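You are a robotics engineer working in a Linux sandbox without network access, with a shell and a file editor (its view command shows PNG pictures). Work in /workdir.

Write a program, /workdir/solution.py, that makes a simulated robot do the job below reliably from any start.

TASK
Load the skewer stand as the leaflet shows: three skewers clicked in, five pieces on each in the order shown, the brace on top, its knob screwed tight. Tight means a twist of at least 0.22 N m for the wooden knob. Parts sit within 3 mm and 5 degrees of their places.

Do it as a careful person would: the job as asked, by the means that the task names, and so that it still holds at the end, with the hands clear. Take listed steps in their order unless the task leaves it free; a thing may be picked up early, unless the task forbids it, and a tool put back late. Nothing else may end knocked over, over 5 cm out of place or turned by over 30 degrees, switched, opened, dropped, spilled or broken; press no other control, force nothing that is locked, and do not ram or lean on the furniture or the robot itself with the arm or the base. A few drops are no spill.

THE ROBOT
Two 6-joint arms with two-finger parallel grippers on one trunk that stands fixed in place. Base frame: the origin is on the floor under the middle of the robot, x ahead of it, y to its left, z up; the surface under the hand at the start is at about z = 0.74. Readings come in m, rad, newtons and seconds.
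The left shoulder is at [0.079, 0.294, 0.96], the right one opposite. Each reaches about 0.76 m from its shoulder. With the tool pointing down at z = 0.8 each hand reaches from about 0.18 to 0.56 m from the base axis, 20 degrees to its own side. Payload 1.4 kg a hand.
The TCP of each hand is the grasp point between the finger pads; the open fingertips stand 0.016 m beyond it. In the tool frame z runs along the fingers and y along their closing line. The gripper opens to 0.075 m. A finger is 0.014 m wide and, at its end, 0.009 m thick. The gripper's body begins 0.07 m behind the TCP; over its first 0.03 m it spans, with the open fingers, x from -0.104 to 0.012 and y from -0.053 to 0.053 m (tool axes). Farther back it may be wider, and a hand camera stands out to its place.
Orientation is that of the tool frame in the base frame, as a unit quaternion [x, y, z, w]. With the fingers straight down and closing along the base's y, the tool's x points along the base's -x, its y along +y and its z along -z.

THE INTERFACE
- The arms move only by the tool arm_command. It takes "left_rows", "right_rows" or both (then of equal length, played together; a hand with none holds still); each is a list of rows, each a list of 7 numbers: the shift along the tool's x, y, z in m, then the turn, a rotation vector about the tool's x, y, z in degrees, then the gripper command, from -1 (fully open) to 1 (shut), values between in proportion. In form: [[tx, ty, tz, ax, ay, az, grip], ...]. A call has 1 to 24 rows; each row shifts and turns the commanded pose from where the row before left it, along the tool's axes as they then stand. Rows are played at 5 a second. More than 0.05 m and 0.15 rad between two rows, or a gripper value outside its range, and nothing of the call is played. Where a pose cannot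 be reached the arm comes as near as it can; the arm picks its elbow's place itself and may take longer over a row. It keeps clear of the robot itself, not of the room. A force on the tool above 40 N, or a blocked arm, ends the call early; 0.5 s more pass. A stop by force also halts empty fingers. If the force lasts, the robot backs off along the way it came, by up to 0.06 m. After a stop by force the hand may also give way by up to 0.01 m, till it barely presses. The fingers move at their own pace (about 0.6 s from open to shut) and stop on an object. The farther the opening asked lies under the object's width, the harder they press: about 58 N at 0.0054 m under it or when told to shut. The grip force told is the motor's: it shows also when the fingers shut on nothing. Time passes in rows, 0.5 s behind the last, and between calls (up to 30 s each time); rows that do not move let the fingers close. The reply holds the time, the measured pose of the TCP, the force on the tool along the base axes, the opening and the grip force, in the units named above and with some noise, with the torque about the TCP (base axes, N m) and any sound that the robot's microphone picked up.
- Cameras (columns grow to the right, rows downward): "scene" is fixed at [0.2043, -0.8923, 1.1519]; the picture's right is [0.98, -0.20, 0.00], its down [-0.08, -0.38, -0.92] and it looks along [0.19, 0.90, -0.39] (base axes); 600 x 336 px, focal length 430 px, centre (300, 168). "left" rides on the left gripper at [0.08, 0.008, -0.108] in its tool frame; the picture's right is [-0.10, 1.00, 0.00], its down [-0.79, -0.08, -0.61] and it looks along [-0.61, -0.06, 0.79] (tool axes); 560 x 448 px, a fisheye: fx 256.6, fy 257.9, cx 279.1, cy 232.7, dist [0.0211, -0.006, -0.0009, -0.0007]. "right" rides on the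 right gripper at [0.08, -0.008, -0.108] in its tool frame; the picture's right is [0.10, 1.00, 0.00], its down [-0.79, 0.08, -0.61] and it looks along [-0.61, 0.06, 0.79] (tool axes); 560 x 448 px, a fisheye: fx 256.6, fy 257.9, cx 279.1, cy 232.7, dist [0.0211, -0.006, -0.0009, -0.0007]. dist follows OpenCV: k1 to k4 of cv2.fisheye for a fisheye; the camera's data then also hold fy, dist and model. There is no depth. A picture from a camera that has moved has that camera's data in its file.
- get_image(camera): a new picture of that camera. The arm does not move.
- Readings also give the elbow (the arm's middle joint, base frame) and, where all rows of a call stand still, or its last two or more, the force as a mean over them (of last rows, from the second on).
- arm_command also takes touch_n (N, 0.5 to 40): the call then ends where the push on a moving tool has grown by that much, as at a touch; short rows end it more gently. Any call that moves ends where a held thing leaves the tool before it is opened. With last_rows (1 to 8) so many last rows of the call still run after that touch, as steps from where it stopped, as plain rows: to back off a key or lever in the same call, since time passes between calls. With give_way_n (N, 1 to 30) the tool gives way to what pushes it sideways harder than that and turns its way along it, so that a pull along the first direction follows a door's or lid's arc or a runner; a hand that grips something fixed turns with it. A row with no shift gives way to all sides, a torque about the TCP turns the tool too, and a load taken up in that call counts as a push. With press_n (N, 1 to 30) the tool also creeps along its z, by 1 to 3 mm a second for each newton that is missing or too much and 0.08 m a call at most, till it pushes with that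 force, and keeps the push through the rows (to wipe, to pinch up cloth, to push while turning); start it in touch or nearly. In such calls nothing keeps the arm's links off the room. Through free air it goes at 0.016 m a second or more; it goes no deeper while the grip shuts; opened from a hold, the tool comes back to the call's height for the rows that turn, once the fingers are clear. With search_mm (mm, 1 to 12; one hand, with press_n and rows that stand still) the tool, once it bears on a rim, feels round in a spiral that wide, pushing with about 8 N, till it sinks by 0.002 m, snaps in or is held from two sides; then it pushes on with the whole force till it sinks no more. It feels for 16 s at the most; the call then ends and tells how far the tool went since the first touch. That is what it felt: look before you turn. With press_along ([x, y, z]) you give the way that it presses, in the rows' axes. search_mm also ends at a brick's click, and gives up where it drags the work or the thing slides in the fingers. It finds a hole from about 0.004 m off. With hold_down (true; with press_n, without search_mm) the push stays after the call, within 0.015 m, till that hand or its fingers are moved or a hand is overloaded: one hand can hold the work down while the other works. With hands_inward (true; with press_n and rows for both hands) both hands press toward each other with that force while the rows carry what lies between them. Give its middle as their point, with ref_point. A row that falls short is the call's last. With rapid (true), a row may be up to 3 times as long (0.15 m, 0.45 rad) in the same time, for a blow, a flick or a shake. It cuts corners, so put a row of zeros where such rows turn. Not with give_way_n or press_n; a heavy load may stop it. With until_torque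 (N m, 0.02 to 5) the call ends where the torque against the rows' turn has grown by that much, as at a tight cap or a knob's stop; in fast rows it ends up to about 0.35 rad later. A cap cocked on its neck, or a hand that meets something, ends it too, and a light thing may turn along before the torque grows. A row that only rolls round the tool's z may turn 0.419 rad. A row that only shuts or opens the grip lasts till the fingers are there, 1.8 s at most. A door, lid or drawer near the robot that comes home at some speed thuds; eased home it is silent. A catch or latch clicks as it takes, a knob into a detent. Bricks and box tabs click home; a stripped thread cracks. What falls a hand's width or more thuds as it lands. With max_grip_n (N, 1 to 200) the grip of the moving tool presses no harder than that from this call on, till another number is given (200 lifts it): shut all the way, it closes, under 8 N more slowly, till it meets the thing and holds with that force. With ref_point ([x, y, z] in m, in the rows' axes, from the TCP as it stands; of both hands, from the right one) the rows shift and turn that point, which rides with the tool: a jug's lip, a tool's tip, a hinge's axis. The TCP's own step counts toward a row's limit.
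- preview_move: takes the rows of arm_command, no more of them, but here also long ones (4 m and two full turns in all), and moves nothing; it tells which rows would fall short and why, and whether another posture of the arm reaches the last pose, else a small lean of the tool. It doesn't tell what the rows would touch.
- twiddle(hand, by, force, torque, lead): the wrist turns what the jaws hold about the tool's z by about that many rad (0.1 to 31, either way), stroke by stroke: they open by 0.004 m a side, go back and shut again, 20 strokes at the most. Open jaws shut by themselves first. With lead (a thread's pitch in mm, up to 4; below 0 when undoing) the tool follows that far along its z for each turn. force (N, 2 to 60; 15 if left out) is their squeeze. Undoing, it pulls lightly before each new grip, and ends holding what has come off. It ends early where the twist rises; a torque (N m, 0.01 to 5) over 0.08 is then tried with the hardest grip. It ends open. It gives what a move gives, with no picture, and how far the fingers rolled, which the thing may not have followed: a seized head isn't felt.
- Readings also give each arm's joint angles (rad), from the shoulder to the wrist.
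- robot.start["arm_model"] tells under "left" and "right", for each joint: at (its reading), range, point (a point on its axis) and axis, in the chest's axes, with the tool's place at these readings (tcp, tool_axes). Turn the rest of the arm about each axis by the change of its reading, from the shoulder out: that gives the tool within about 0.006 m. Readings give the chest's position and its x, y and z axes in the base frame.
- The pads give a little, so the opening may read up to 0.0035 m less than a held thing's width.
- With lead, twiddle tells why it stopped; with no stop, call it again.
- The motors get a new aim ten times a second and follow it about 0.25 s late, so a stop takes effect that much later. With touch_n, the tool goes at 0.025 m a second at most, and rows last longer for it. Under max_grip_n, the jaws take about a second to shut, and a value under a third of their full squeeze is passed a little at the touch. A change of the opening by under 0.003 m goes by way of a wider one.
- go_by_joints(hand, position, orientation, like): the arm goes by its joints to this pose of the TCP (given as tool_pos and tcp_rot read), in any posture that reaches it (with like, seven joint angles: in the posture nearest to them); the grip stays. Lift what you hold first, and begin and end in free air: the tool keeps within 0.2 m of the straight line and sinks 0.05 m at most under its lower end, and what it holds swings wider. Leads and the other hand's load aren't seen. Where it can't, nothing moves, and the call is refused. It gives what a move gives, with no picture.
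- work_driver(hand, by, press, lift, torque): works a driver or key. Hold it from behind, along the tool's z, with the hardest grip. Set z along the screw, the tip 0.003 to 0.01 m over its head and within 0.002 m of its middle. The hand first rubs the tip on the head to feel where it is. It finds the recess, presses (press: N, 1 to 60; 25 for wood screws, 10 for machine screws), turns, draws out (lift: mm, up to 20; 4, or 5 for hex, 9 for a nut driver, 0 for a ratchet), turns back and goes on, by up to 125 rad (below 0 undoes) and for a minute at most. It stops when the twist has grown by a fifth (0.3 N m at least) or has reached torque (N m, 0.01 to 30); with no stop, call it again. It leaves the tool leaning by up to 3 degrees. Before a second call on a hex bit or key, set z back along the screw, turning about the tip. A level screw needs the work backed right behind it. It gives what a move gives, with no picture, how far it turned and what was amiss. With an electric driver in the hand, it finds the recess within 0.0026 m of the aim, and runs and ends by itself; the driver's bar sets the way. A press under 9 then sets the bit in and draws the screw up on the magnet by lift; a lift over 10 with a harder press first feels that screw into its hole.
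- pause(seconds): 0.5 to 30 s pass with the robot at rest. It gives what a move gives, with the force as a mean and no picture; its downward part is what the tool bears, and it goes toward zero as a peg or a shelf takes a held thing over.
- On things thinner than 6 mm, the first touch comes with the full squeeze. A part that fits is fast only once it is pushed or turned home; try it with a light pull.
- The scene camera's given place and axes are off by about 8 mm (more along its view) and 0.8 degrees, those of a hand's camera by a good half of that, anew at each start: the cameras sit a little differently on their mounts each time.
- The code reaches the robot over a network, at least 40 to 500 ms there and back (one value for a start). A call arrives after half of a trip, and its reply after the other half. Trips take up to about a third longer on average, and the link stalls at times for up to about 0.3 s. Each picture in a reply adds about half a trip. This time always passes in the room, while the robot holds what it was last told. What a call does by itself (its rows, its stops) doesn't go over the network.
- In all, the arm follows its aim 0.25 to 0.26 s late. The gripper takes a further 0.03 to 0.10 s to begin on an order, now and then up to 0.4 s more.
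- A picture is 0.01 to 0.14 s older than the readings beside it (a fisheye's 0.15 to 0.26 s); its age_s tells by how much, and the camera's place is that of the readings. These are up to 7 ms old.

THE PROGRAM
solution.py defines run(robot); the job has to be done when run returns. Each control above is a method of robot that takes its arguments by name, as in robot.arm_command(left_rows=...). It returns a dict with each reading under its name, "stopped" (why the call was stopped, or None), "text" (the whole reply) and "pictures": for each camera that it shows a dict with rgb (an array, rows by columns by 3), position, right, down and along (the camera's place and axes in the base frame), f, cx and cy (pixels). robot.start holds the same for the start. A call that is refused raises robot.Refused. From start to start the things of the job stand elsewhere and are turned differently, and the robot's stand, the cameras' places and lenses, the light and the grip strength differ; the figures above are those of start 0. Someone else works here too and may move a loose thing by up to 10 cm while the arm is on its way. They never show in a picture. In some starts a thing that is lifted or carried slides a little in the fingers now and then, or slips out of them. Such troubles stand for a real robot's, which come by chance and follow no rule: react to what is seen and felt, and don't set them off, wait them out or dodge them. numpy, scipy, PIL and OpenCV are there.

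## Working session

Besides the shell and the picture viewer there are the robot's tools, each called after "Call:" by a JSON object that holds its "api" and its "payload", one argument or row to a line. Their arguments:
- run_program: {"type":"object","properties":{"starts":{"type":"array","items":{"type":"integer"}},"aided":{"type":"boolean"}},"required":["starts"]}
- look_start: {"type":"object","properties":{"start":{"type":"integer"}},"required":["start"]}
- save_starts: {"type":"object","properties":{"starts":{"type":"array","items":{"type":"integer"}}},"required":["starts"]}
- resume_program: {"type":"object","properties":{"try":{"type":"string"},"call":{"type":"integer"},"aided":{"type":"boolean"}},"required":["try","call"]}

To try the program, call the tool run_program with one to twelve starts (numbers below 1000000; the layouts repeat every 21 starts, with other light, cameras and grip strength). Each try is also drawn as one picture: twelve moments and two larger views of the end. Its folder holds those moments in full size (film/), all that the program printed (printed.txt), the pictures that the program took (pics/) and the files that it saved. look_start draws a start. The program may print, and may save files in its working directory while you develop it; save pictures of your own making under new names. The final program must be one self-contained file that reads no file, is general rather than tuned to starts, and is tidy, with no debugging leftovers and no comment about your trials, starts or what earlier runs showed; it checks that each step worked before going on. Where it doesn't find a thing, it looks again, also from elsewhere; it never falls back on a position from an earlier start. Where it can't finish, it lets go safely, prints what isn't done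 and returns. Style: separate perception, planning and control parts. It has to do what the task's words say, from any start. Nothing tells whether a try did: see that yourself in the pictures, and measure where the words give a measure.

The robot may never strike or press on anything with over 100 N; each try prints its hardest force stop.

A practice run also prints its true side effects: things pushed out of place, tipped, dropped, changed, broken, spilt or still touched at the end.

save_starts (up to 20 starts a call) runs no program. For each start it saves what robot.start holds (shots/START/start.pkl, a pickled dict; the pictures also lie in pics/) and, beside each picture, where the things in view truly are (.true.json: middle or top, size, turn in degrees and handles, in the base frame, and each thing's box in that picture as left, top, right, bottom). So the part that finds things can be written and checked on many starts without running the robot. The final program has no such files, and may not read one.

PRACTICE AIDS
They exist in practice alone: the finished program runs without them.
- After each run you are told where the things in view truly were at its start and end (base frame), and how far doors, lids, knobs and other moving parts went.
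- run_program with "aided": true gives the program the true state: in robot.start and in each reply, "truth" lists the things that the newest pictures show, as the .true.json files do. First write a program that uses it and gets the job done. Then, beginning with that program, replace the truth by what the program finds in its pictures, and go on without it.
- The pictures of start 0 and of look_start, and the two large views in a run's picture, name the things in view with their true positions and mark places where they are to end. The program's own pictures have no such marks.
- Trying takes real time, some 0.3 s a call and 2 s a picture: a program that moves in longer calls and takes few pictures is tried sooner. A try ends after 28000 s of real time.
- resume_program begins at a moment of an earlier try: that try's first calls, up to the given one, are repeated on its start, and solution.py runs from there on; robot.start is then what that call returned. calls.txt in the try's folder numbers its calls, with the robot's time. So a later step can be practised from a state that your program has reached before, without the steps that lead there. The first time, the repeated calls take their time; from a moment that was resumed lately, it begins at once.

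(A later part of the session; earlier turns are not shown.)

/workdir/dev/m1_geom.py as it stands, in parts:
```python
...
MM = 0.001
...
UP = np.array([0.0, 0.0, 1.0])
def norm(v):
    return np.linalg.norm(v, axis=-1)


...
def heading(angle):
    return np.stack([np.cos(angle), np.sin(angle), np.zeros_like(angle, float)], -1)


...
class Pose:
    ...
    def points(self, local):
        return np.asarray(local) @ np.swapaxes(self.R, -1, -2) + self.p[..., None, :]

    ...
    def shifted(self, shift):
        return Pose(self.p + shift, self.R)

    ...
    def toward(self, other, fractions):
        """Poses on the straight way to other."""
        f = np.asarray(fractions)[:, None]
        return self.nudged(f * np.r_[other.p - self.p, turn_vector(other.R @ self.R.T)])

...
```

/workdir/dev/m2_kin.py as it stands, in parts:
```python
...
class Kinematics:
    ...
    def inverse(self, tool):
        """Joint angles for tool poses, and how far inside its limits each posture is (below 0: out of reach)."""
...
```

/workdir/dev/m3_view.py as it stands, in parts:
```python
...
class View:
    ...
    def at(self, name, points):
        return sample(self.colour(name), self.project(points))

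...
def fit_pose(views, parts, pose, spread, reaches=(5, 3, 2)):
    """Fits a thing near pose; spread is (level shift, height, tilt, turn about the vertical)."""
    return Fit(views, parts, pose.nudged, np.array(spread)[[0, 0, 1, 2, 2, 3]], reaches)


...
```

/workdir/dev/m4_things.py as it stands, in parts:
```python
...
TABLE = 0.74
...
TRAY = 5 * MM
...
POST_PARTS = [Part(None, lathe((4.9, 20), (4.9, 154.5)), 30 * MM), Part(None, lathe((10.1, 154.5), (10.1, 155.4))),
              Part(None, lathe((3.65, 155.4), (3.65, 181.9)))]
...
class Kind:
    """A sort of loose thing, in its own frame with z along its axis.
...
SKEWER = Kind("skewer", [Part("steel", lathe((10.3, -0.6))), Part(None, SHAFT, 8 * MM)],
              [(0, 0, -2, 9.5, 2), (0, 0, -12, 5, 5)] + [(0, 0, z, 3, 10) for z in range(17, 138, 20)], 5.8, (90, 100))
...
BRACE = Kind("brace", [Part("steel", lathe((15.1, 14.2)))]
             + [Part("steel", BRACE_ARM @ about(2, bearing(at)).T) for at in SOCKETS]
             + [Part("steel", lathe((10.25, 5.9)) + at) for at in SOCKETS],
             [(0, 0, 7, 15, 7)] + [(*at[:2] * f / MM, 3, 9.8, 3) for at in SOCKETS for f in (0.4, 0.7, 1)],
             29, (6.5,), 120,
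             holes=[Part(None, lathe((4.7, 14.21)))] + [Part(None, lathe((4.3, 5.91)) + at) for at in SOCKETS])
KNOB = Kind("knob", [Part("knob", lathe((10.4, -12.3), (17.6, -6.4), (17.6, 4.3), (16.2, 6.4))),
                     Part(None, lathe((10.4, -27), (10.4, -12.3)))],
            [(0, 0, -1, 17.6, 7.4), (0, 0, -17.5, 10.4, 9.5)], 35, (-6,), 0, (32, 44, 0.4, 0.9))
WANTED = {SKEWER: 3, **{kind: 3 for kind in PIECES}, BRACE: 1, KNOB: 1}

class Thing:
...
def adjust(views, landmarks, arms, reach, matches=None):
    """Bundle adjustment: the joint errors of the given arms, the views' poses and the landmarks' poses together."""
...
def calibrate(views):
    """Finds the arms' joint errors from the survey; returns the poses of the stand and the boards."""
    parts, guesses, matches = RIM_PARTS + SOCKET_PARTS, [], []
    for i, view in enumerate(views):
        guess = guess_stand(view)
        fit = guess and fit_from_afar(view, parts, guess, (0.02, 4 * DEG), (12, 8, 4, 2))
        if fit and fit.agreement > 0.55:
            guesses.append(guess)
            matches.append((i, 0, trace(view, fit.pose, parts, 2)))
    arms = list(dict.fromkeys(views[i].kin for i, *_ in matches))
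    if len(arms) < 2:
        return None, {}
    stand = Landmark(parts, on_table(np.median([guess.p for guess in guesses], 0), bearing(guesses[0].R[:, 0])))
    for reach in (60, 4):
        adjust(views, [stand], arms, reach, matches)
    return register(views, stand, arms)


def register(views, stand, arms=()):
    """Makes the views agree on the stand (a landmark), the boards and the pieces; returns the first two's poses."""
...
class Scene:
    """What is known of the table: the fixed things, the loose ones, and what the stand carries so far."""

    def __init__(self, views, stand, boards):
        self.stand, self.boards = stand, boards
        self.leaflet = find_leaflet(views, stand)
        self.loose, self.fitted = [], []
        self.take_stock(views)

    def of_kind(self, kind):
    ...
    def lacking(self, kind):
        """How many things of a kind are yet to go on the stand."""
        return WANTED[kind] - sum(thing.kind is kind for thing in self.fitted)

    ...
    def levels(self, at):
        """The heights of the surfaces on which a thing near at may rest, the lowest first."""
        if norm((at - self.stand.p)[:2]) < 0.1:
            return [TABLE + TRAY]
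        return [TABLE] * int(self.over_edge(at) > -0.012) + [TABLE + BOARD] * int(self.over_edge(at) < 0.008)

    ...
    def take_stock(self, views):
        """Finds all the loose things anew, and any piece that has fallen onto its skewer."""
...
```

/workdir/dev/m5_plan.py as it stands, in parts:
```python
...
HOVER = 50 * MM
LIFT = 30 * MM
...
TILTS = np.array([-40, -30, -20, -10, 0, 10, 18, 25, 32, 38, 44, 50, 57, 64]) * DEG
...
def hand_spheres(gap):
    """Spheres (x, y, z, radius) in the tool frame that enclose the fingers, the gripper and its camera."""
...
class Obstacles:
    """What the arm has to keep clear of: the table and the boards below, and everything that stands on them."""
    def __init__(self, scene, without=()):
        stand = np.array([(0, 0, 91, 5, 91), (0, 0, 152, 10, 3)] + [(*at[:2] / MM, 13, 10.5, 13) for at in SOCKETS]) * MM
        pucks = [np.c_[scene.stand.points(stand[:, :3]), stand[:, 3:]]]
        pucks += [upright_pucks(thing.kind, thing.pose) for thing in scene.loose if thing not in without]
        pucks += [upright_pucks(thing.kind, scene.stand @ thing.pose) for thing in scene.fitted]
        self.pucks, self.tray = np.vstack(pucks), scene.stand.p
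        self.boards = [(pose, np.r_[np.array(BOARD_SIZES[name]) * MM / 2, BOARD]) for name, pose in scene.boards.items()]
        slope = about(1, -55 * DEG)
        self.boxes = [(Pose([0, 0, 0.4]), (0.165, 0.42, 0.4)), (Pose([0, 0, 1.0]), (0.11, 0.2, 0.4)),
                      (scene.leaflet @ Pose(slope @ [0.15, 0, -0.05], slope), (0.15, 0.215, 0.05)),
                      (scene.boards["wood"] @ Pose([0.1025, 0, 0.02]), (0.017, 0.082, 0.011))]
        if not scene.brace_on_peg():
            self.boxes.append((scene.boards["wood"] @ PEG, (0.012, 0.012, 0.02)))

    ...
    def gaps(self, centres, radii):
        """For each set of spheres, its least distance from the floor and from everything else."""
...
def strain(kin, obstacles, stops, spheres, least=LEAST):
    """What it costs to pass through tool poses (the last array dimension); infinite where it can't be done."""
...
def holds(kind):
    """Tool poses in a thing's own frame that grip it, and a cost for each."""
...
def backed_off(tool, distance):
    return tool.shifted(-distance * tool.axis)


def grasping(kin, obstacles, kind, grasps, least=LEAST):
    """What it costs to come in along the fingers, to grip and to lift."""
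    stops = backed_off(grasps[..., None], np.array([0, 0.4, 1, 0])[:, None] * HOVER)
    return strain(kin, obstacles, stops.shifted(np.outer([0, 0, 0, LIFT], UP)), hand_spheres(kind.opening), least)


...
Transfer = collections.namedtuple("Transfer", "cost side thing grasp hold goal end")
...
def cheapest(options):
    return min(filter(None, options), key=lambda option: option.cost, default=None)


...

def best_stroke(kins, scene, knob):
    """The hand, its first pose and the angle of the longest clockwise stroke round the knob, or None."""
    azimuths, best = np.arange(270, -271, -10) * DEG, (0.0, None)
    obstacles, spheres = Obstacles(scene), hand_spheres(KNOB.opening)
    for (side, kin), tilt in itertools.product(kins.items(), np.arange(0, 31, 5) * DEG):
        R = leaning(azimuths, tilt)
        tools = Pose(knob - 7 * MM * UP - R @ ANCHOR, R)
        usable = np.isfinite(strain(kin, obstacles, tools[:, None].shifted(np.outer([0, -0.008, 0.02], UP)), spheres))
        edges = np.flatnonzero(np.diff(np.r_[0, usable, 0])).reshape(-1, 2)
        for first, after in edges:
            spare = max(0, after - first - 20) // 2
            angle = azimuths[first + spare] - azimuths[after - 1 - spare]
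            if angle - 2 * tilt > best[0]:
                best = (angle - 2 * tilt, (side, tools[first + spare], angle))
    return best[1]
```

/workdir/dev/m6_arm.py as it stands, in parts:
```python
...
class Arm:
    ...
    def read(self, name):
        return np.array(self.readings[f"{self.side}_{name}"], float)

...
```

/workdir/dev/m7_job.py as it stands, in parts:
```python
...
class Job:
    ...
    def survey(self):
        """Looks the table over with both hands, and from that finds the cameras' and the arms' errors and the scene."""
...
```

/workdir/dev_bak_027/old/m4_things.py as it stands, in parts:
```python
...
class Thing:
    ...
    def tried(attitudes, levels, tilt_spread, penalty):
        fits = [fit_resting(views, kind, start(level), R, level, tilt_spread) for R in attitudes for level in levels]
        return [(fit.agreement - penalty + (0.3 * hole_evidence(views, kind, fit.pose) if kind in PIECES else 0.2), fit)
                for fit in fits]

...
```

```bash
cd /workdir/dev; cat m7_job.py
```

```text
# ======================================================================================
# The job
# ======================================================================================

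# Hand, place, azimuth and tilt (degrees) of the poses from which the table is surveyed.
LOOKOUTS = [("left", 0.28, 0.26, 1.0, -10, 0), ("right", 0.30, -0.40, 0.99, 0, 0), ("right", 0.44, -0.34, 0.98, 20, 12),
            ("right", 0.42, -0.12, 0.99, 45, 15), ("right", 0.30, -0.17, 1.0, 15, 0), ("right", 0.27, -0.27, 0.90, 35, 10),
            ("right", 0.27, -0.42, 0.99, -15, 0), ("left", 0.46, 0.22, 0.98, -10, 15), ("left", 0.48, 0.20, 0.87, -30, 25),
            ("left", 0.31, 0.14, 0.87, -40, 12), ("left", 0.30, 0.10, 0.99, -40, 10), ("left", 0.40, 0.0, 0.99, -45, 22)]
# Changes of the joint angles by which further rounds see the table from elsewhere.
VARIATIONS = np.array([[0, 0, 0, 0, 0, 0], [0.12, -0.05, 0, -0.2, 0, 0.15], [-0.12, -0.1, -0.1, 0.1, 0, -0.15]])
PARKS = {"left": Pose([0.28, 0.36, 0.99], leaning(0.0, 0.0)), "right": Pose([0.27, -0.42, 0.99], leaning(-15 * DEG, 0.0))}

# How a kind is handled: the grip force, how exactly it is aimed, how far aside it is tried next,
# the force that counts as a touch, and how far beyond its place it is pushed.
Handling = collections.namedtuple("Handling", "grip tolerance aside touch push")
HANDLING = {**{kind: Handling(25, 1.2 * MM, 3 * MM, 9, 0) for kind in PIECES},
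            SKEWER: Handling(200, 0.8 * MM, 2.5 * MM, 15, 15 * MM),
            BRACE: Handling(200, 0.6 * MM, 1.2 * MM, 8, 5 * MM),
            KNOB: Handling(200, 0.6 * MM, 1.6 * MM, 8, 4 * MM)}
CLEARANCE = 7 * MM
PITCH = 1.25 * MM
TIGHT = 0.33
PATIENCE = 20


class Setback(Exception):
    """A step that didn't work and has to be begun anew."""


class Surprise(Setback):
    """A setback after which the whole table has to be looked over again."""


class Job:
    def __init__(self, robot):
        readings = dict(robot.start)
        self.robot = robot  #DEV
        self.hands = {side: Hand(robot, side, readings) for side in ("left", "right")}
        self.kins = {side: hand.kin for side, hand in self.hands.items()}
        self.lookouts = [(self.hands[side], self.kins[side].inverse(Pose(place, leaning(azimuth * DEG, tilt * DEG)))[0])
                         for side, *place, azimuth, tilt in LOOKOUTS]
        self.variations = itertools.cycle(VARIATIONS)
        self.scene, self.tight = None, False

    # ---- The steps in their order ----

    def work(self):
        self.survey()
        self.load_stand()

    def load_stand(self):
        tries = collections.Counter()
        while not self.tight:
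            kind = self.scene.next_kind or KNOB
            tries[kind] += 1
            if tries[kind] > PATIENCE:
                raise Setback(f"no headway with the {kind.name}")
            try:
                self.advance()
            except Setback as setback:
                print(f"Setback with the {kind.name}: {setback}")
                self.recover(isinstance(setback, Surprise))

    def advance(self):
        """Moves one thing, as a rule onto the stand; when all are there, tightens the knob."""
        scene, kind = self.scene, self.scene.next_kind
        hand = next((hand for hand in self.hands.values() if hand.load), None)
        if hand:
            self.bring(hand, open_goals(scene, kind) if hand.load.kind is SKEWER else table_goals(scene, hand.load.kind))
        elif kind is None:
            self.tighten()
        else:
            transfer = next_transfer(self.kins, scene, kind)
            if transfer is None:
                raise Surprise("there is no way to take it" if scene.of_kind(kind) else "it isn't to be seen")
            print('[%d %.0fs]' % (self.robot.n, self.hands['left'].readings['clock']), transfer.thing.kind.name, transfer.side, transfer.thing.pose.p / MM, 'to', transfer.end.p / MM, 'cost %.2f' % transfer.cost, 'tilt %.0f hold %.0f' % (angle_between(transfer.grasp.axis, -UP) / DEG, np.arcsin(-transfer.hold.R[2, 0]) / DEG))  #DEV
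            self.pick(self.hands[transfer.side], transfer)
            self.bring(self.hands[transfer.side], [transfer.goal])

    def recover(self, look_round):
        """Gets the hands clear after a setback, and forgets a load that has gone."""
        for hand in self.hands.values():
            if hand.load and not hand.grips(hand.load.kind):
                hand.load, look_round = None, True
            if min(Obstacles(self.scene).arm_gaps(hand.kin, hand.q, hand.spheres())) < 0.01:
                hand.line(hand.tool.shifted(0.02 * UP), touch_n=15)
        if look_round:
            self.search()

    def finish(self):
        """Puts down whatever is still held and takes the hands away."""
        for hand in self.hands.values():
            with contextlib.suppress(Setback):
                if hand.load:
                    self.bring(hand, table_goals(self.scene, hand.load.kind, lying=hand.load.kind is SKEWER))
            with contextlib.suppress(Setback):
                self.park(hand)

    def not_done(self):
        if self.scene is None:
            return ["everything"]
        lacking = [f"{self.scene.lacking(kind)} x {kind.name}" for kind in WANTED if self.scene.lacking(kind)]
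        return lacking + ["tightening the knob"] * (not self.tight)

    # ---- Looking ----

    def survey(self):
        """Looks the table over with both hands, and from that finds the cameras' and the arms' errors and the scene."""
        for variation in VARIATIONS:
            views = []
            for hand, posture in self.lookouts:
                hand.through([posture + variation / 3])
                views.append(hand.look())
            for hand in self.hands.values():
                own = [view for view in views if view.kin is hand.kin]
                hand.mount = fit_mount(own)
                for view in own:
                    view.remount(hand.mount)
            stand, boards = calibrate(views)
            if len(boards) == len(BOARD_SIZES):
                self.scene = Scene(views, stand, boards)
                print('survey', self.robot.n, 'stand', stand.p / MM, {k.name: len(self.scene.of_kind(k)) for k in WANTED})  #DEV
                return
        raise Setback("the stand and the boards weren't found")

    def search(self):
        """Looks the table over again, each time from other places, and finds the stand and all loose things anew."""
        views, variation = [], next(self.variations)
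        for hand, posture in sorted(self.lookouts, key=lambda lookout: lookout[0].side):
            with contextlib.suppress(Setback):
                hand.opening = hand.opening if hand.load else hand.WIDEST
                self.travel(hand, self.clear_posture(hand, posture + variation))
                self.robot.tag = 'search'  #DEV
                views.append(hand.past_the_load(hand.look()))
        if views:
            self.scene.renew(views)
        print('search', self.robot.n, len(views), {k.name: len(self.scene.of_kind(k)) for k in WANTED})  #DEV

    def clear_posture(self, hand, posture):
        """The posture, or one a little higher at which the hand is well clear of everything."""
        postures, room = hand.kin.readings_for(hand.kin.true_pose(posture).shifted(np.outer([0, 0.03, 0.06], UP)))
        clear = (room > 0.03) & (np.min(Obstacles(self.scene).arm_gaps(hand.kin, postures, hand.spheres()), 0) > 0.025)
        if not clear.any():
            raise Setback("there is no room to look from there")
        return postures[clear.argmax()]

    def see_stand(self, hand, view):
        stand = self.scene.stand_in(hand.past_the_load(view))
        if stand is None:
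            raise Surprise("the stand doesn't show as it should")
        return stand

    def see_load(self, hand, view):
        """Updates how the load sits in the jaws."""
        self.check(hand)
        fit = fit_in_hand(view, hand.load)
        print('    in hand', (view.tool.inverse().point(fit.pose.p) - hand.load.taken.p) / MM, fit.x[3:] / DEG, 'agree %.2f' % fit.agreement)  #DEV
        if fit.agreement > 0.25:
            hand.load.pose = view.tool.inverse() @ fit.pose

    # ---- Moving ----

    def check(self, hand, stopped=None):
        if hand.load and not hand.grips(hand.load.kind):
            raise Surprise("it slipped out of the jaws")
        if stopped:
            raise Setback(stopped)

    def move(self, hand, posture):
        for margin in (0.028, 0.016, 0.008):
            way = route(hand.kin, hand.q, posture, Obstacles(self.scene), hand.spheres(), margin)
            if way is not None:
                return self.check(hand, hand.through(way, 1.5 * margin))
        raise Setback("no free way")

    def park(self, hand):
        if norm(hand.tool.p - PARKS[hand.side].p) > 0.03:
            self.move(hand, hand.kin.readings_for(PARKS[hand.side])[0])

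    def travel(self, hand, posture):
        """Moves a hand through free air, with the other one out of the way."""
        for other in self.hands.values():
            if other is not hand:
                self.park(other)
        self.move(hand, posture)

    # ---- Taking ----

    def pick(self, hand, transfer):
        scene, thing, kind = self.scene, transfer.thing, transfer.thing.kind
        thing.pose = kind.like(thing.pose, transfer.grasp @ transfer.hold.inverse())
        hold = thing.pose.inverse() @ transfer.grasp
        hand.opening = kind.opening
        self.travel(hand, hand.kin.readings_for(backed_off(transfer.grasp, HOVER))[0])
        self.robot.tag = 'hover ' + kind.name  #DEV
        view = hand.look()
        scene.update(view)
        if thing in scene.loose:
            scene.examine(view, thing)
        if thing not in scene.loose:
            raise Setback("it isn't where it was")
        grasp = thing.pose @ hold
        moved = norm(grasp.p - transfer.grasp.p) > 0.015 or angle_between(grasp.axis, transfer.grasp.axis) > 15 * DEG
        if moved or np.isinf(grasping(hand.kin, Obstacles(scene, [thing]), kind, grasp[None], -LEAST)[0]):
            raise Setback("it lies otherwise than it seemed")
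        self.reach(hand, thing, hold)
        held = hand.tool.inverse() @ thing.pose
        hand.jaws(0, max_grip_n=HANDLING[kind].grip)
        print('    gap %.1f' % (hand.gap / MM), 'held', (held.p - hold.inverse().p) / MM)  #DEV
        if not hand.grips(kind):
            hand.jaws(kind.opening)
            hand.line(backed_off(hand.tool, HOVER))
            raise Setback("the jaws missed it")
        hand.load = Load(kind, squared(kind, held, hand.gap))
        scene.loose.remove(thing)
        self.check(hand, hand.line(hand.tool.shifted(LIFT * UP)))

    def reach(self, hand, thing, hold):
        """Brings the open jaws round a thing."""
        self.check(hand, hand.line(backed_off(thing.pose @ hold, 0.022)))
        touched = hand.line(thing.pose @ hold, touch_n=12)
        self.robot.tag = 'at ' + thing.kind.name  #DEV
        fit = refit(hand.look(), thing.kind, thing.pose, (2, 2, 1, 1, 1, 1) if thing.kind is SKEWER else (2, 2, 2, 1.5, 1.5, 3))
        print('    at', fit.x[:3] / MM, fit.x[3:] / DEG, 'agree %.2f' % fit.agreement, 'err', (hand.tool.p - (fit.pose @ hold).p) / MM)  #DEV
        if fit.agreement > 0.25:
            thing.pose = fit.pose
        if fit.agreement > 0.25 and norm(hand.tool.p - (thing.pose @ hold).p) > 2.5 * MM:
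            touched = hand.line(Pose((thing.pose @ hold).p, hand.tool.R), touch_n=12)
        if fit.agreement < 0.25 or norm(hand.tool.p - (thing.pose @ hold).p) > 7 * MM:
            hand.line(backed_off(hand.tool, HOVER))
            raise Setback(touched or "it isn't between the jaws")

    # ---- Placing ----

    def bring(self, hand, goals):
        """Takes the load to the best of the goals and leaves it there."""
        kind, obstacles, hold = hand.load.kind, Obstacles(self.scene), hand.load.pose.inverse()
        for least in (LEAST, -2 * LEAST):
            options = [(*(column[0] for column in placing(hand.kin, obstacles, kind, hold[None], goal, least)), goal)
                       for goal in goals]
            first, last, cost, goal = min(options, key=lambda option: option[2], default=(None, None, np.inf, None))
            if np.isfinite(cost):
                break
        else:
            raise Setback("it can't be put there as it is held")
        self.travel(hand, hand.kin.readings_for(first @ hold)[0])
        if goal.seat is None:
            self.set_down(hand, last)
        else:
            self.fit_on(hand, goal, (last.p - (self.scene.stand @ goal.seat).p)[2])

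    def let_go(self, hand):
        kind, hand.load = hand.load.kind, None
        hand.jaws(kind.opening)
        self.check(hand, hand.line(backed_off(hand.tool, 0.04)))

    def set_down(self, hand, pose):
        kind = hand.load.kind
        self.robot.tag = 'set down ' + kind.name  #DEV
        self.see_load(hand, hand.look())
        for _ in range(2):
            if (hand.tool @ hand.load.pose).p[2] > pose.p[2] + 4 * MM:
                hand.line(pose.shifted(-3 * MM * UP) @ hand.load.pose.inverse(), touching=True, touch_n=8)
        self.check(hand)
        print('    set down', ((hand.tool @ hand.load.pose).p - pose.p) / MM)  #DEV
        self.scene.loose.append(Thing(kind, rested(kind, pose)))
        self.let_go(hand)

    def align(self, hand, goal, aside):
        """Sets the load's foot over its mate, or by aside (away from the camera, to its right) beside it; returns that place."""
        kind = hand.load.kind
        tolerance = HANDLING[kind].tolerance
        for _ in range(5):
            self.robot.tag = 'over ' + kind.name  #DEV
            view = hand.look()
            self.see_load(hand, view)
            seat = self.see_stand(hand, view) @ goal.seat
            ahead = unit((hand.foot - view.pose.p) * [1, 1, 0])
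            mouth = seat.point((goal.mouth - goal.seat.p[2]) * UP) + aside @ [ahead, np.cross(ahead, UP)]
            pose, miss = hand.tool @ hand.load.pose, mouth - hand.foot_at(hand.dipped(mouth[2]))
            yaw = bearing(seat.R[:, 0]) if kind is BRACE else None
            print('    miss', miss[:2] / MM, 'height %.1f lean %.1f' % ((hand.foot - mouth)[2] / MM, angle_between(pose.axis, UP) / DEG))  #DEV
            lean = angle_between(pose.axis, UP) > (5 if kind in PIECES else 3) * DEG
            if lean or hand.foot[2] - mouth[2] > 16 * MM or norm(miss[:2]) > 7 * MM:
                R = turn_onto(pose.axis, UP) @ pose.R
                R = R if yaw is None else about(2, wrap(yaw - bearing(R[:, 0]), kind.symmetry)) @ R
                self.check(hand, hand.line(Pose(mouth + CLEARANCE * UP - kind.foot, R) @ hand.load.pose.inverse()))
                hand.aim_at(mouth, 2 * tolerance, yaw)
            else:
                hand.aim_at(mouth, tolerance, yaw)
                if norm(miss[:2]) < 4 * tolerance:
                    break
        return mouth

    def fit_on(self, hand, goal, rise):
        """Puts the load on its mate, lets go of it at rise above its seat, and sees that it is there."""
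        scene, kind = self.scene, hand.load.kind
        depth = goal.mouth - goal.seat.p[2] - kind.foot[2] - rise
        for aside in np.array([(0, 0), (0, 0), (1, 0), (-1, 0), (0, 1), (0, -1)]) * HANDLING[kind].aside:
            mouth = self.align(hand, goal, aside)
            entered = self.enter(hand, mouth, depth)
            self.check(hand)
            if entered:
                break
            hand.load = Load(kind, hand.load.pose, bumped=True)
            hand.line(hand.tool.shifted((mouth[2] + CLEARANCE + 3 * MM - hand.foot[2]) * UP))
        else:
            raise Setback("it doesn't go on")
        thing = Thing(kind, goal.seat.shifted(rise * UP * (kind is KNOB)))
        scene.fitted.append(thing)
        hand.heard = ""
        self.let_go(hand)
        self.robot.tag = 'done ' + kind.name  #DEV
        if "pop" in hand.heard or not scene.shows(hand.look(), thing):
            scene.fitted.remove(thing)
            if not kind.skin:
                scene.loose.append(Thing(kind, scene.stand @ thing.pose))
            raise Surprise("it didn't stay in its place")

    def enter(self, hand, mouth, depth):
        """Lowers the load onto its mate; returns whether it went on. Friction in the arm may feign a touch."""
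        kind, handling = hand.load.kind, HANDLING[hand.load.kind]
        hand.heard = ""
        hand.dip(mouth[2] - 6 * MM, touching=True)
        print('    dipped %.1f' % ((mouth[2] - hand.foot[2]) / MM), 'off', (hand.foot - mouth)[:2] / MM, 'F', hand.read('contact_force'))  #DEV
        if kind is KNOB:
            return self.start_thread(hand, mouth)
        reached = -np.inf
        for _ in range(4):
            before, force = reached, handling.touch * (1.7 if reached > 7 * MM else 1)
            reached = hand.lower(mouth, depth + handling.push, force)
            if self.is_home(hand, reached - depth) or reached < before + 1.5 * MM:
                break
        return self.is_home(hand, reached - depth) or kind in PIECES and reached > kind.height + 4 * MM

    @staticmethod
    def is_home(hand, beyond):
        if hand.load.kind is SKEWER:
            return "snap" in hand.heard or "click" in hand.heard
        return beyond > (-8 * MM if hand.load.kind in PIECES else -3.5 * MM)

    def start_thread(self, hand, mouth):
        """Turns the knob under a light push; returns whether it has sunk onto the stud."""
        before, tool = hand.foot[2], hand.tool.shifted(mouth - (LEAD_IN + 3 * MM) * UP - hand.foot)
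        hand.spin(tool, mouth, -110 * DEG, touching=True)
        after = hand.foot[2]
        print('    thread: below mouth %.1f then %.1f' % ((mouth[2] - before) / MM, (mouth[2] - after) / MM), hand.read('contact_force'))  #DEV
        if before - after > 3.5 * MM or mouth[2] - after > 4.5 * MM:
            return True
        hand.line(hand.tool.shifted(0.011 * UP), touching=True)
        print('    pulled %.1f' % ((hand.foot[2] - after) / MM), hand.read('contact_force'))  #DEV
        if hand.foot[2] - after < 3 * MM:
            hand.line(hand.tool.shifted(-MM * UP), touching=True)
            return True
        hand.spin(hand.tool, mouth, 110 * DEG)
        return False

    # ---- Tightening ----

    def tighten(self):
        """Screws the knob down stroke by stroke, and measures the twist that it bears."""
        scene, knob = self.scene, self.scene.fitted[-1]
        planned = (scene.stand @ knob.pose).p
        stroke = best_stroke(self.kins, scene, planned)
        if stroke is None:
            raise Setback("no hand can turn it")
        hand, first, angle = self.hands[stroke[0]], *stroke[1:]
        hand.opening = KNOB.opening
        self.travel(hand, hand.kin.readings_for(first.shifted(0.02 * UP))[0])
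        self.robot.tag = 'tighten'  #DEV
        view = hand.look()
        centre = (self.see_stand(hand, view) @ knob.pose).p
        first = first.shifted(centre - planned)
        print('[%d] tighten' % self.robot.n, hand.side, 'angle %.2f tilt %.0f' % (angle, angle_between(first.axis, -UP) / DEG), centre / MM)  #DEV
        self.check(hand, hand.line(first))
        for _ in range(int(44 / angle) + 1):
            hand.jaws(0, max_grip_n=200)
            if not hand.grips(KNOB):
                scene.fitted.remove(knob)
                break
            sink = np.clip(knob.pose.p[2] + KNOB.foot[2] - BRACE_TOP, 0, PITCH * angle / (2 * np.pi))
            stopped = hand.spin(first, centre, -angle, sink, touching=True, until_torque=0.3)
            print('    stroke', (hand.tool.p - TABLE * UP) / MM, 'F', hand.read('contact_force'), 'M', hand.read('moment'))  #DEV
            first, knob.pose = first.shifted(-sink * UP), knob.pose.shifted(-sink * UP)
            self.tight = bool(stopped) and hand.wind_up(centre, TIGHT) > TIGHT
            if self.tight:
                hand.spin(hand.tool, centre, 0.005)
                break
            hand.jaws(KNOB.opening)
            back = (bearing(first.R[:, 1]) - bearing(hand.tool.R[:, 1]) + 0.3) % (2 * np.pi) - 0.3
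            hand.spin(Pose(centre, about(2, -back)) @ first.shifted(-centre), centre, back, stride=0.04)
        hand.jaws(KNOB.opening)
        hand.line(hand.tool.shifted(0.025 * UP))
        self.robot.tag = 'tight'  #DEV
        hand.look()  #DEV
        if not self.tight:
            raise (Surprise if scene.lacking(KNOB) else Setback)("it doesn't get tight")


def run(robot):
    job = Job(robot)
    try:
        job.work()
    except (Setback, robot.Refused) as trouble:
        print(f"Giving up: {trouble}")
    if job.scene:
        job.finish()
    print("Not done: " + ", ".join(job.not_done()) if job.not_done() else "The stand is loaded and its knob is tight.")
```

```bash
cd /workdir/dev; ls x_*.py; ls ../runs | tr '\n' ' '; echo; cat t47.py; cat off.py
```

```text
x_block.py
x_drop.py
002_start20 004_start0 005_start0 006_start0 006_start6 007_start0 007_start2 007_start7 008_start11 008_start14 009_start0 010_start0 011_start0 012_start0 012_start7 013_start0 014_start0 015_start0 016_start0 017_start0 018_start0 018_start7 019_start7 020_start44 020_start53 020_start56 021_start44 022_start44 023_start44 024_start44 025_start44 026_start44 027_start46 027_start57 027_start60 027_start62 
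# planner feasibility for a piece that fell in / near the tray
from off import *
import sys
rng=np.random.default_rng(int(sys.argv[2]));K,S0=cached(int(sys.argv[1]));print(S0.stand.p)
res=[]
for trial in range(int(sys.argv[3])):
    K,S=cached(int(sys.argv[1]));layer=rng.integers(5);kind=PIECES[layer]
    for k in [SKEWER]+PIECES[:layer]:
        S.fitted+=[Thing(k,Pose(at)) for at in S.seats(k)];S.loose=[t for t in S.loose if t.kind is not k]
    seats=S.seats(kind);skip=rng.integers(3);S.fitted+=[Thing(kind,Pose(at)) for i,at in enumerate(seats) if i!=skip];S.loose=[t for t in S.loose if t.kind is not kind]
    lying=rng.random()<0.5
    while True:
        xy=SOCKETS[skip]+np.r_[rng.normal(0,0.04,2),0]
        if norm(xy)<0.083 and norm(xy)>0.023 and norm(xy-SOCKETS).min()>0.028: break
    R=about(2,rng.uniform(0,6.28))@about(1,np.pi/2*lying);p=S.stand.point(xy)+(TRAY-lowest(kind,R))*UP
    S.loose.append(Thing(kind,Pose(p,R)));t=time.time();tr=next_transfer(K,S,kind)
    print(kind.name,'lying' if lying else 'flat','r %.0f az %.0f sock %.0f'%(norm(xy)/MM,bearing(p-S.stand.p)/DEG,norm(xy-SOCKETS).min()/MM),tr and (tr.side,tr.thing.kind.name,round(tr.cost,1),'stand' if tr.goal.seat else 'table'),'%.0fs'%(time.time()-t),flush=True)
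# offline job from a log: job=offline(log, call)
from lib import *
exec(compile(open('/workdir/dev/rec.py').read(),'rec.py','exec'))
class Fake:
    def __init__(s,log): s.start=log[0][2]; s.tag=''
def offline(log,call):
    job=Job(Fake(log));readings=job.hands['left'].readings
    for n,k,r in log[1:call+1]:
        if 'clock' in r: readings.update(r)
    restore(job,log[call+1][1]['snap']);return job
def viewat(log,call):
    """job state just before picture call `call`, and its view"""
    job=offline(log,call-1);n,k,r=log[call];h=job.hands[k['camera']]
    return job,h,View(r['pictures'][k['camera']],h.kin,h.q,h.mount,h.gap)
def tagged(log,word): return [i for i,(n,k,r) in enumerate(log) if n=='get_image' and k.get('tag','').startswith(word)]
np.set_printoptions(suppress=True,precision=3,linewidth=200)
enc,dec=_enc,_dec
def cached(s):
    import pickle
    d,e=pickle.load(open('/workdir/dev/cache/scene_%d.pkl'%s,'rb'));S=Scene.__new__(Scene);S.__dict__=_dec(d)
    K,M=setup(load(7,0))
    for k in K: K[k].error=e[k]
    return K,S
```

```bash
cd /workdir/dev; cat x_block.py x_drop.py; tail -50 ../runs/021_start44/printed.txt | cut -c1-170; ls ../runs/021_start44
```

```text
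def main(robot):
    job=Job(robot);h=job.hands['left']
    def meas(): return Pose(h.read('tool_pos'),Rotation.from_quat(h.read('tcp_rot')).as_matrix())
    S={'P':meas(),'n':1}
    def report(name):
        for n,k,r in robot.log[S['n']:]:
            for row in k.get('left_rows',[]): S['P']=S['P']@Pose(row[:3],turn(np.array(row[3:6])*DEG))
        S['n']=len(robot.log)
        print(name,'lead',((h.kin.inverse(S['P'])[0]-h.q)*1e3).round(),'q',h.q[1:4],'F',h.read('contact_force'),h.readings['clock'],bool(h.readings['stopped']))
        if h.readings['stopped']: S['P']=meas()
    B=np.array([0.05,0.486,1.35,0.415,1.646,0.046])
    h.through([B]);report('B')
    for A in ([-0.05,0.9,0.75,0.646,2.035,0.5],[-0.05,1.0,0.58,0.646,2.035,0.5],[-0.05,1.27,0.58,0.646,2.035,0.5]):
        for stride in (0.042,0.042):
            for name,goal in (('A',np.array(A)),('B',B)):
                h.through([goal],stride);report(name+' miss %s %s'%(((h.q-goal)*1e3).round()[1:4],((h.tool.p-h.kin.true_pose(goal).p)/MM).round()))
def main(robot):
    job=resumed(robot,'018_start7',24);S=job.scene
    for k,where in enumerate(([0.50,-0.30,0.86],[0.47,-0.07,0.80],[0.40,-0.25,0.90])):
        tr=next_transfer(job.kins,S,SKEWER);h=job.hands[tr.side];job.pick(h,tr)
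        p=h.tool@h.load.pose
        if k==0: h.line(h.tool.shifted(np.array([-0.02,0.02,0.03])))
        else: job.travel(h,h.kin.readings_for(Pose(where,p.R)@h.load.pose.inverse())[0])
        h.load=None;h.jaws(0.02);robot.pause(seconds=2);robot.tag='dropped';h.look()
    job.search()
start [0.24 1.39 0.53 0.66 2.06 0.53] [0.24 1.39 0.53 0.66 2.06 0.53]
    > 153 stops so far: 1
    > 153 stopped in row 10 (left hand): the arm was blocked; the commanded pose is now the measured one
9 miss [ -0.38   8.38  58.08 -22.71   2.64   3.31] stopped in row 10 (left hand): the arm was blocked; the commanded pose is now the measured one [-0.7  1.6 -1.2] 
    > 155 heard: pop
    > 155 stops so far: 1
  back [ -13.29  -52.7   130.37 -132.21  -36.35   25.85]
    > 156 stops so far: 1
    > 157 heard: pop
    > 157 stops so far: 1
10 miss [-18.5   -7.74  48.72 -83.38  65.65 -15.19] None [ 2.8  1.2 -1.9] heard: popheard: pop
    > 159 stops so far: 1
  back [ 38.71   9.3  -45.63  71.79 -43.35   1.85]
    > 160 stops so far: 1
    > 161 stops so far: 1
12 miss [ -20.5    -1.35   38.32 -111.34   76.65  -16.19] None [ 4.5  2.  -1.5] heard: popheard: pop
    > 163 heard: snap
    > 163 stops so far: 2
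    > 163 stopped in row 11 (left hand): the arm was blocked; the commanded pose is now the measured one
  back [ 178.71 -141.7    -7.63  111.79 -329.35   34.85]
    > 164 left hand out of reach, approached as far as the arm can: row 5 (row 5: the arm is stretched; short by 0.032 m
    > 164 stops so far: 3, the hardest at 40 N
    > 164 stopped in row 6 (left hand): the force on the tool passed its limit at 40 N (the readings are from after the 
calls.txt
film
film.png
log.pkl
pics
printed.txt
solution.py
```

```bash
cd /workdir/dev; python - <<'EOF'
import re
def sub(f,a,b,n=1):
    s=open(f).read(); assert s.count(a)>=1,(f,a); assert n!=1 or s.count(a)==1,(f,a,s.count(a)); open(f,'w').write(s.replace(a,b))
# --- perception
sub('m4_things.py','''    """Finds the arms' joint errors from the survey; returns the poses of the stand and the boards."""''',
'''    """Finds the arms' joint errors from the survey.

    Returns the poses of the stand and the boards, and whether the stand kept its place all through the views.
    """''')
sub('m4_things.py','''        return None, {}
    stand = Landmark''','''        return None, {}, False
    stand = Landmark''')
sub('m4_things.py','''        adjust(views, [stand], arms, reach, matches)
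    return register(views, stand, arms)
''','''        adjust(views, [stand], arms, reach, matches)
    pose, boards = register(views, stand, arms)
    print('    steady', [round(fit_pose([views[i]], parts, pose, (MM, MM, 1e-5, 1e-5), (2,)).agreement, 2) for i, *_ in matches])  #DEV
    return pose, boards, all(fit_pose([views[i]], parts, pose, (MM, MM, 1e-5, 1e-5), (2,)).agreement > 0.3 for i, *_ in matches)
''')
sub('m4_things.py','''    """What is known of the table: the fixed things, the loose ones, and what the stand carries so far."""''',
'''    """What is known of the table: the fixed things, the loose ones, what the stand carries and the grasps tried so far."""''')
sub('m4_things.py','''        self.loose, self.fitted = [], []
        self.take_stock(views)
''','''        self.loose, self.fitted, self.tried = [], [], []
        self.take_stock(views)

    def with_stand_at(self, pose):
        """The scene once the stand, with whatever lies in its tray, has been carried to pose."""
        scene, carry = copy.copy(self), pose @ self.stand.inverse()
        scene.stand = pose
        scene.loose = [Thing(thing.kind, carry @ thing.pose) if self.in_tray(thing.pose.p) else thing for thing in self.loose]
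        return scene

    def in_tray(self, at):
        return norm((at - self.stand.p)[:2]) < 0.1
''')
sub('m4_things.py','''        if norm((at - self.stand.p)[:2]) < 0.1:
            return [TABLE + TRAY]''','''        if self.in_tray(at):
            return [TABLE + TRAY]''')
sub('m4_things.py','''WANTED = {SKEWER''','''STUD = Kind("stud", POST_PARTS[2:], [(0, 0, 169, 3.65, 13)], 7.3, (159, 171.5))
WANTED = {SKEWER''')
# --- planning
sub('m5_plan.py','''        self.pucks, self.tray = np.vstack(pucks), scene.stand.p
''','''        self.pucks, self.tray, self.tried = np.vstack(pucks), scene.stand.p, scene.tried
''')
sub('m5_plan.py','''    """What it costs to come in along the fingers, to grip and to lift."""
    stops = backed_off(grasps[..., None], np.array([0, 0.4, 1, 0])[:, None] * HOVER)
    return strain(kin, obstacles, stops.shifted(np.outer([0, 0, 0, LIFT], UP)), hand_spheres(kind.opening), least)
''','''    """What it costs to come in along the fingers, to grip and to lift; more for a grasp that has failed again and again."""
    stops = backed_off(grasps[..., None], np.array([0, 0.4, 1, 0])[:, None] * HOVER)
    tries = sum((norm(grasps.p - tried.p) < 0.02) & (np.sum(grasps.R * tried.R, (-1, -2)) > 2.85) for tried in obstacles.tried)
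    return 1.5 * np.maximum(tries - 1, 0) + strain(kin, obstacles, stops.shifted(np.outer([0, 0, 0, LIFT], UP)),
                                                   hand_spheres(kind.opening), least)
''')
sub('m5_plan.py','''def best_stroke(''','''def straying(kins, at):
    """How far a place for the stand lies outside the zone in which both hands work well on it."""
    return max(abs(at[0] - 0.405) - 0.08, *(norm((at - kin.base)[:2]) - 0.585 for kin in kins.values()))


def stand_transfer(kins, scene, end):
    """The cheapest transfer that carries the stand by its stud to the pose end, or None."""
    way = scene.stand.toward(end, np.linspace(0, 1, 9))
    rim = way.points(0.1 * heading(np.arange(48) * np.pi / 24) + 0.012 * UP)
    floor, rest = Obstacles(scene.with_stand_at(end.shifted([-9, 0, 0]))).gaps(rim, 0.008)
    if floor[-1] < 3 * MM or rest.min() < min(rest[0] - MM, 6 * MM) or not scene.lacking(KNOB):
        return None
    hold, awkward = holds(STUD)
    usable = np.split(np.arange(len(awkward)).reshape(len(TILTS), 2), 2, 1)[not scene.lacking(BRACE)].ravel()
    hold, options = STUD.twins[None] @ hold[usable][:, None], []
    for side, kin in kins.items():
        cost = awkward[usable, None] + sum(grasping(kin, Obstacles(scene.with_stand_at(pose)), STUD, pose @ hold)
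                                           for pose in (scene.stand, way[4], end))
        best = np.unravel_index(cost.argmin(), cost.shape)
        if np.isfinite(cost[best]):
            options.append(Transfer(cost[best], side, Thing(STUD, scene.stand), scene.stand @ hold[best], hold[best], None, end))
    return cheapest(options)


def homing(kins, free, scene):
    """A transfer by one of the free arms that brings the stand back within good reach, if it has been moved from there."""
    def cost(shift):
        return 4 * max(straying(kins, scene.stand.p + shift) + 0.03, 0) + norm(shift)

    if straying(kins, scene.stand.p) < 0:
        return None
    shifts = sorted(np.mgrid[-8:9, -8:9, 0:1].reshape(3, -1).T * 0.015, key=cost)
    better = (scene.stand.shifted(shift) for shift in shifts if cost(shift) < cost(np.zeros(3)) - 0.06)
    return next(filter(None, (stand_transfer(free, scene, end) for end in better)), None)


def best_stroke(''')
EOF
python - <<'EOF'
import numpy as np
a=np.meshgrid([1,2,3],[10,20],[0.]);print([x.ravel() for x in a])
EOF
```

```text
[array([1, 2, 3, 1, 2, 3]), array([10, 10, 10, 20, 20, 20]), array([0., 0., 0., 0., 0., 0.])]
```

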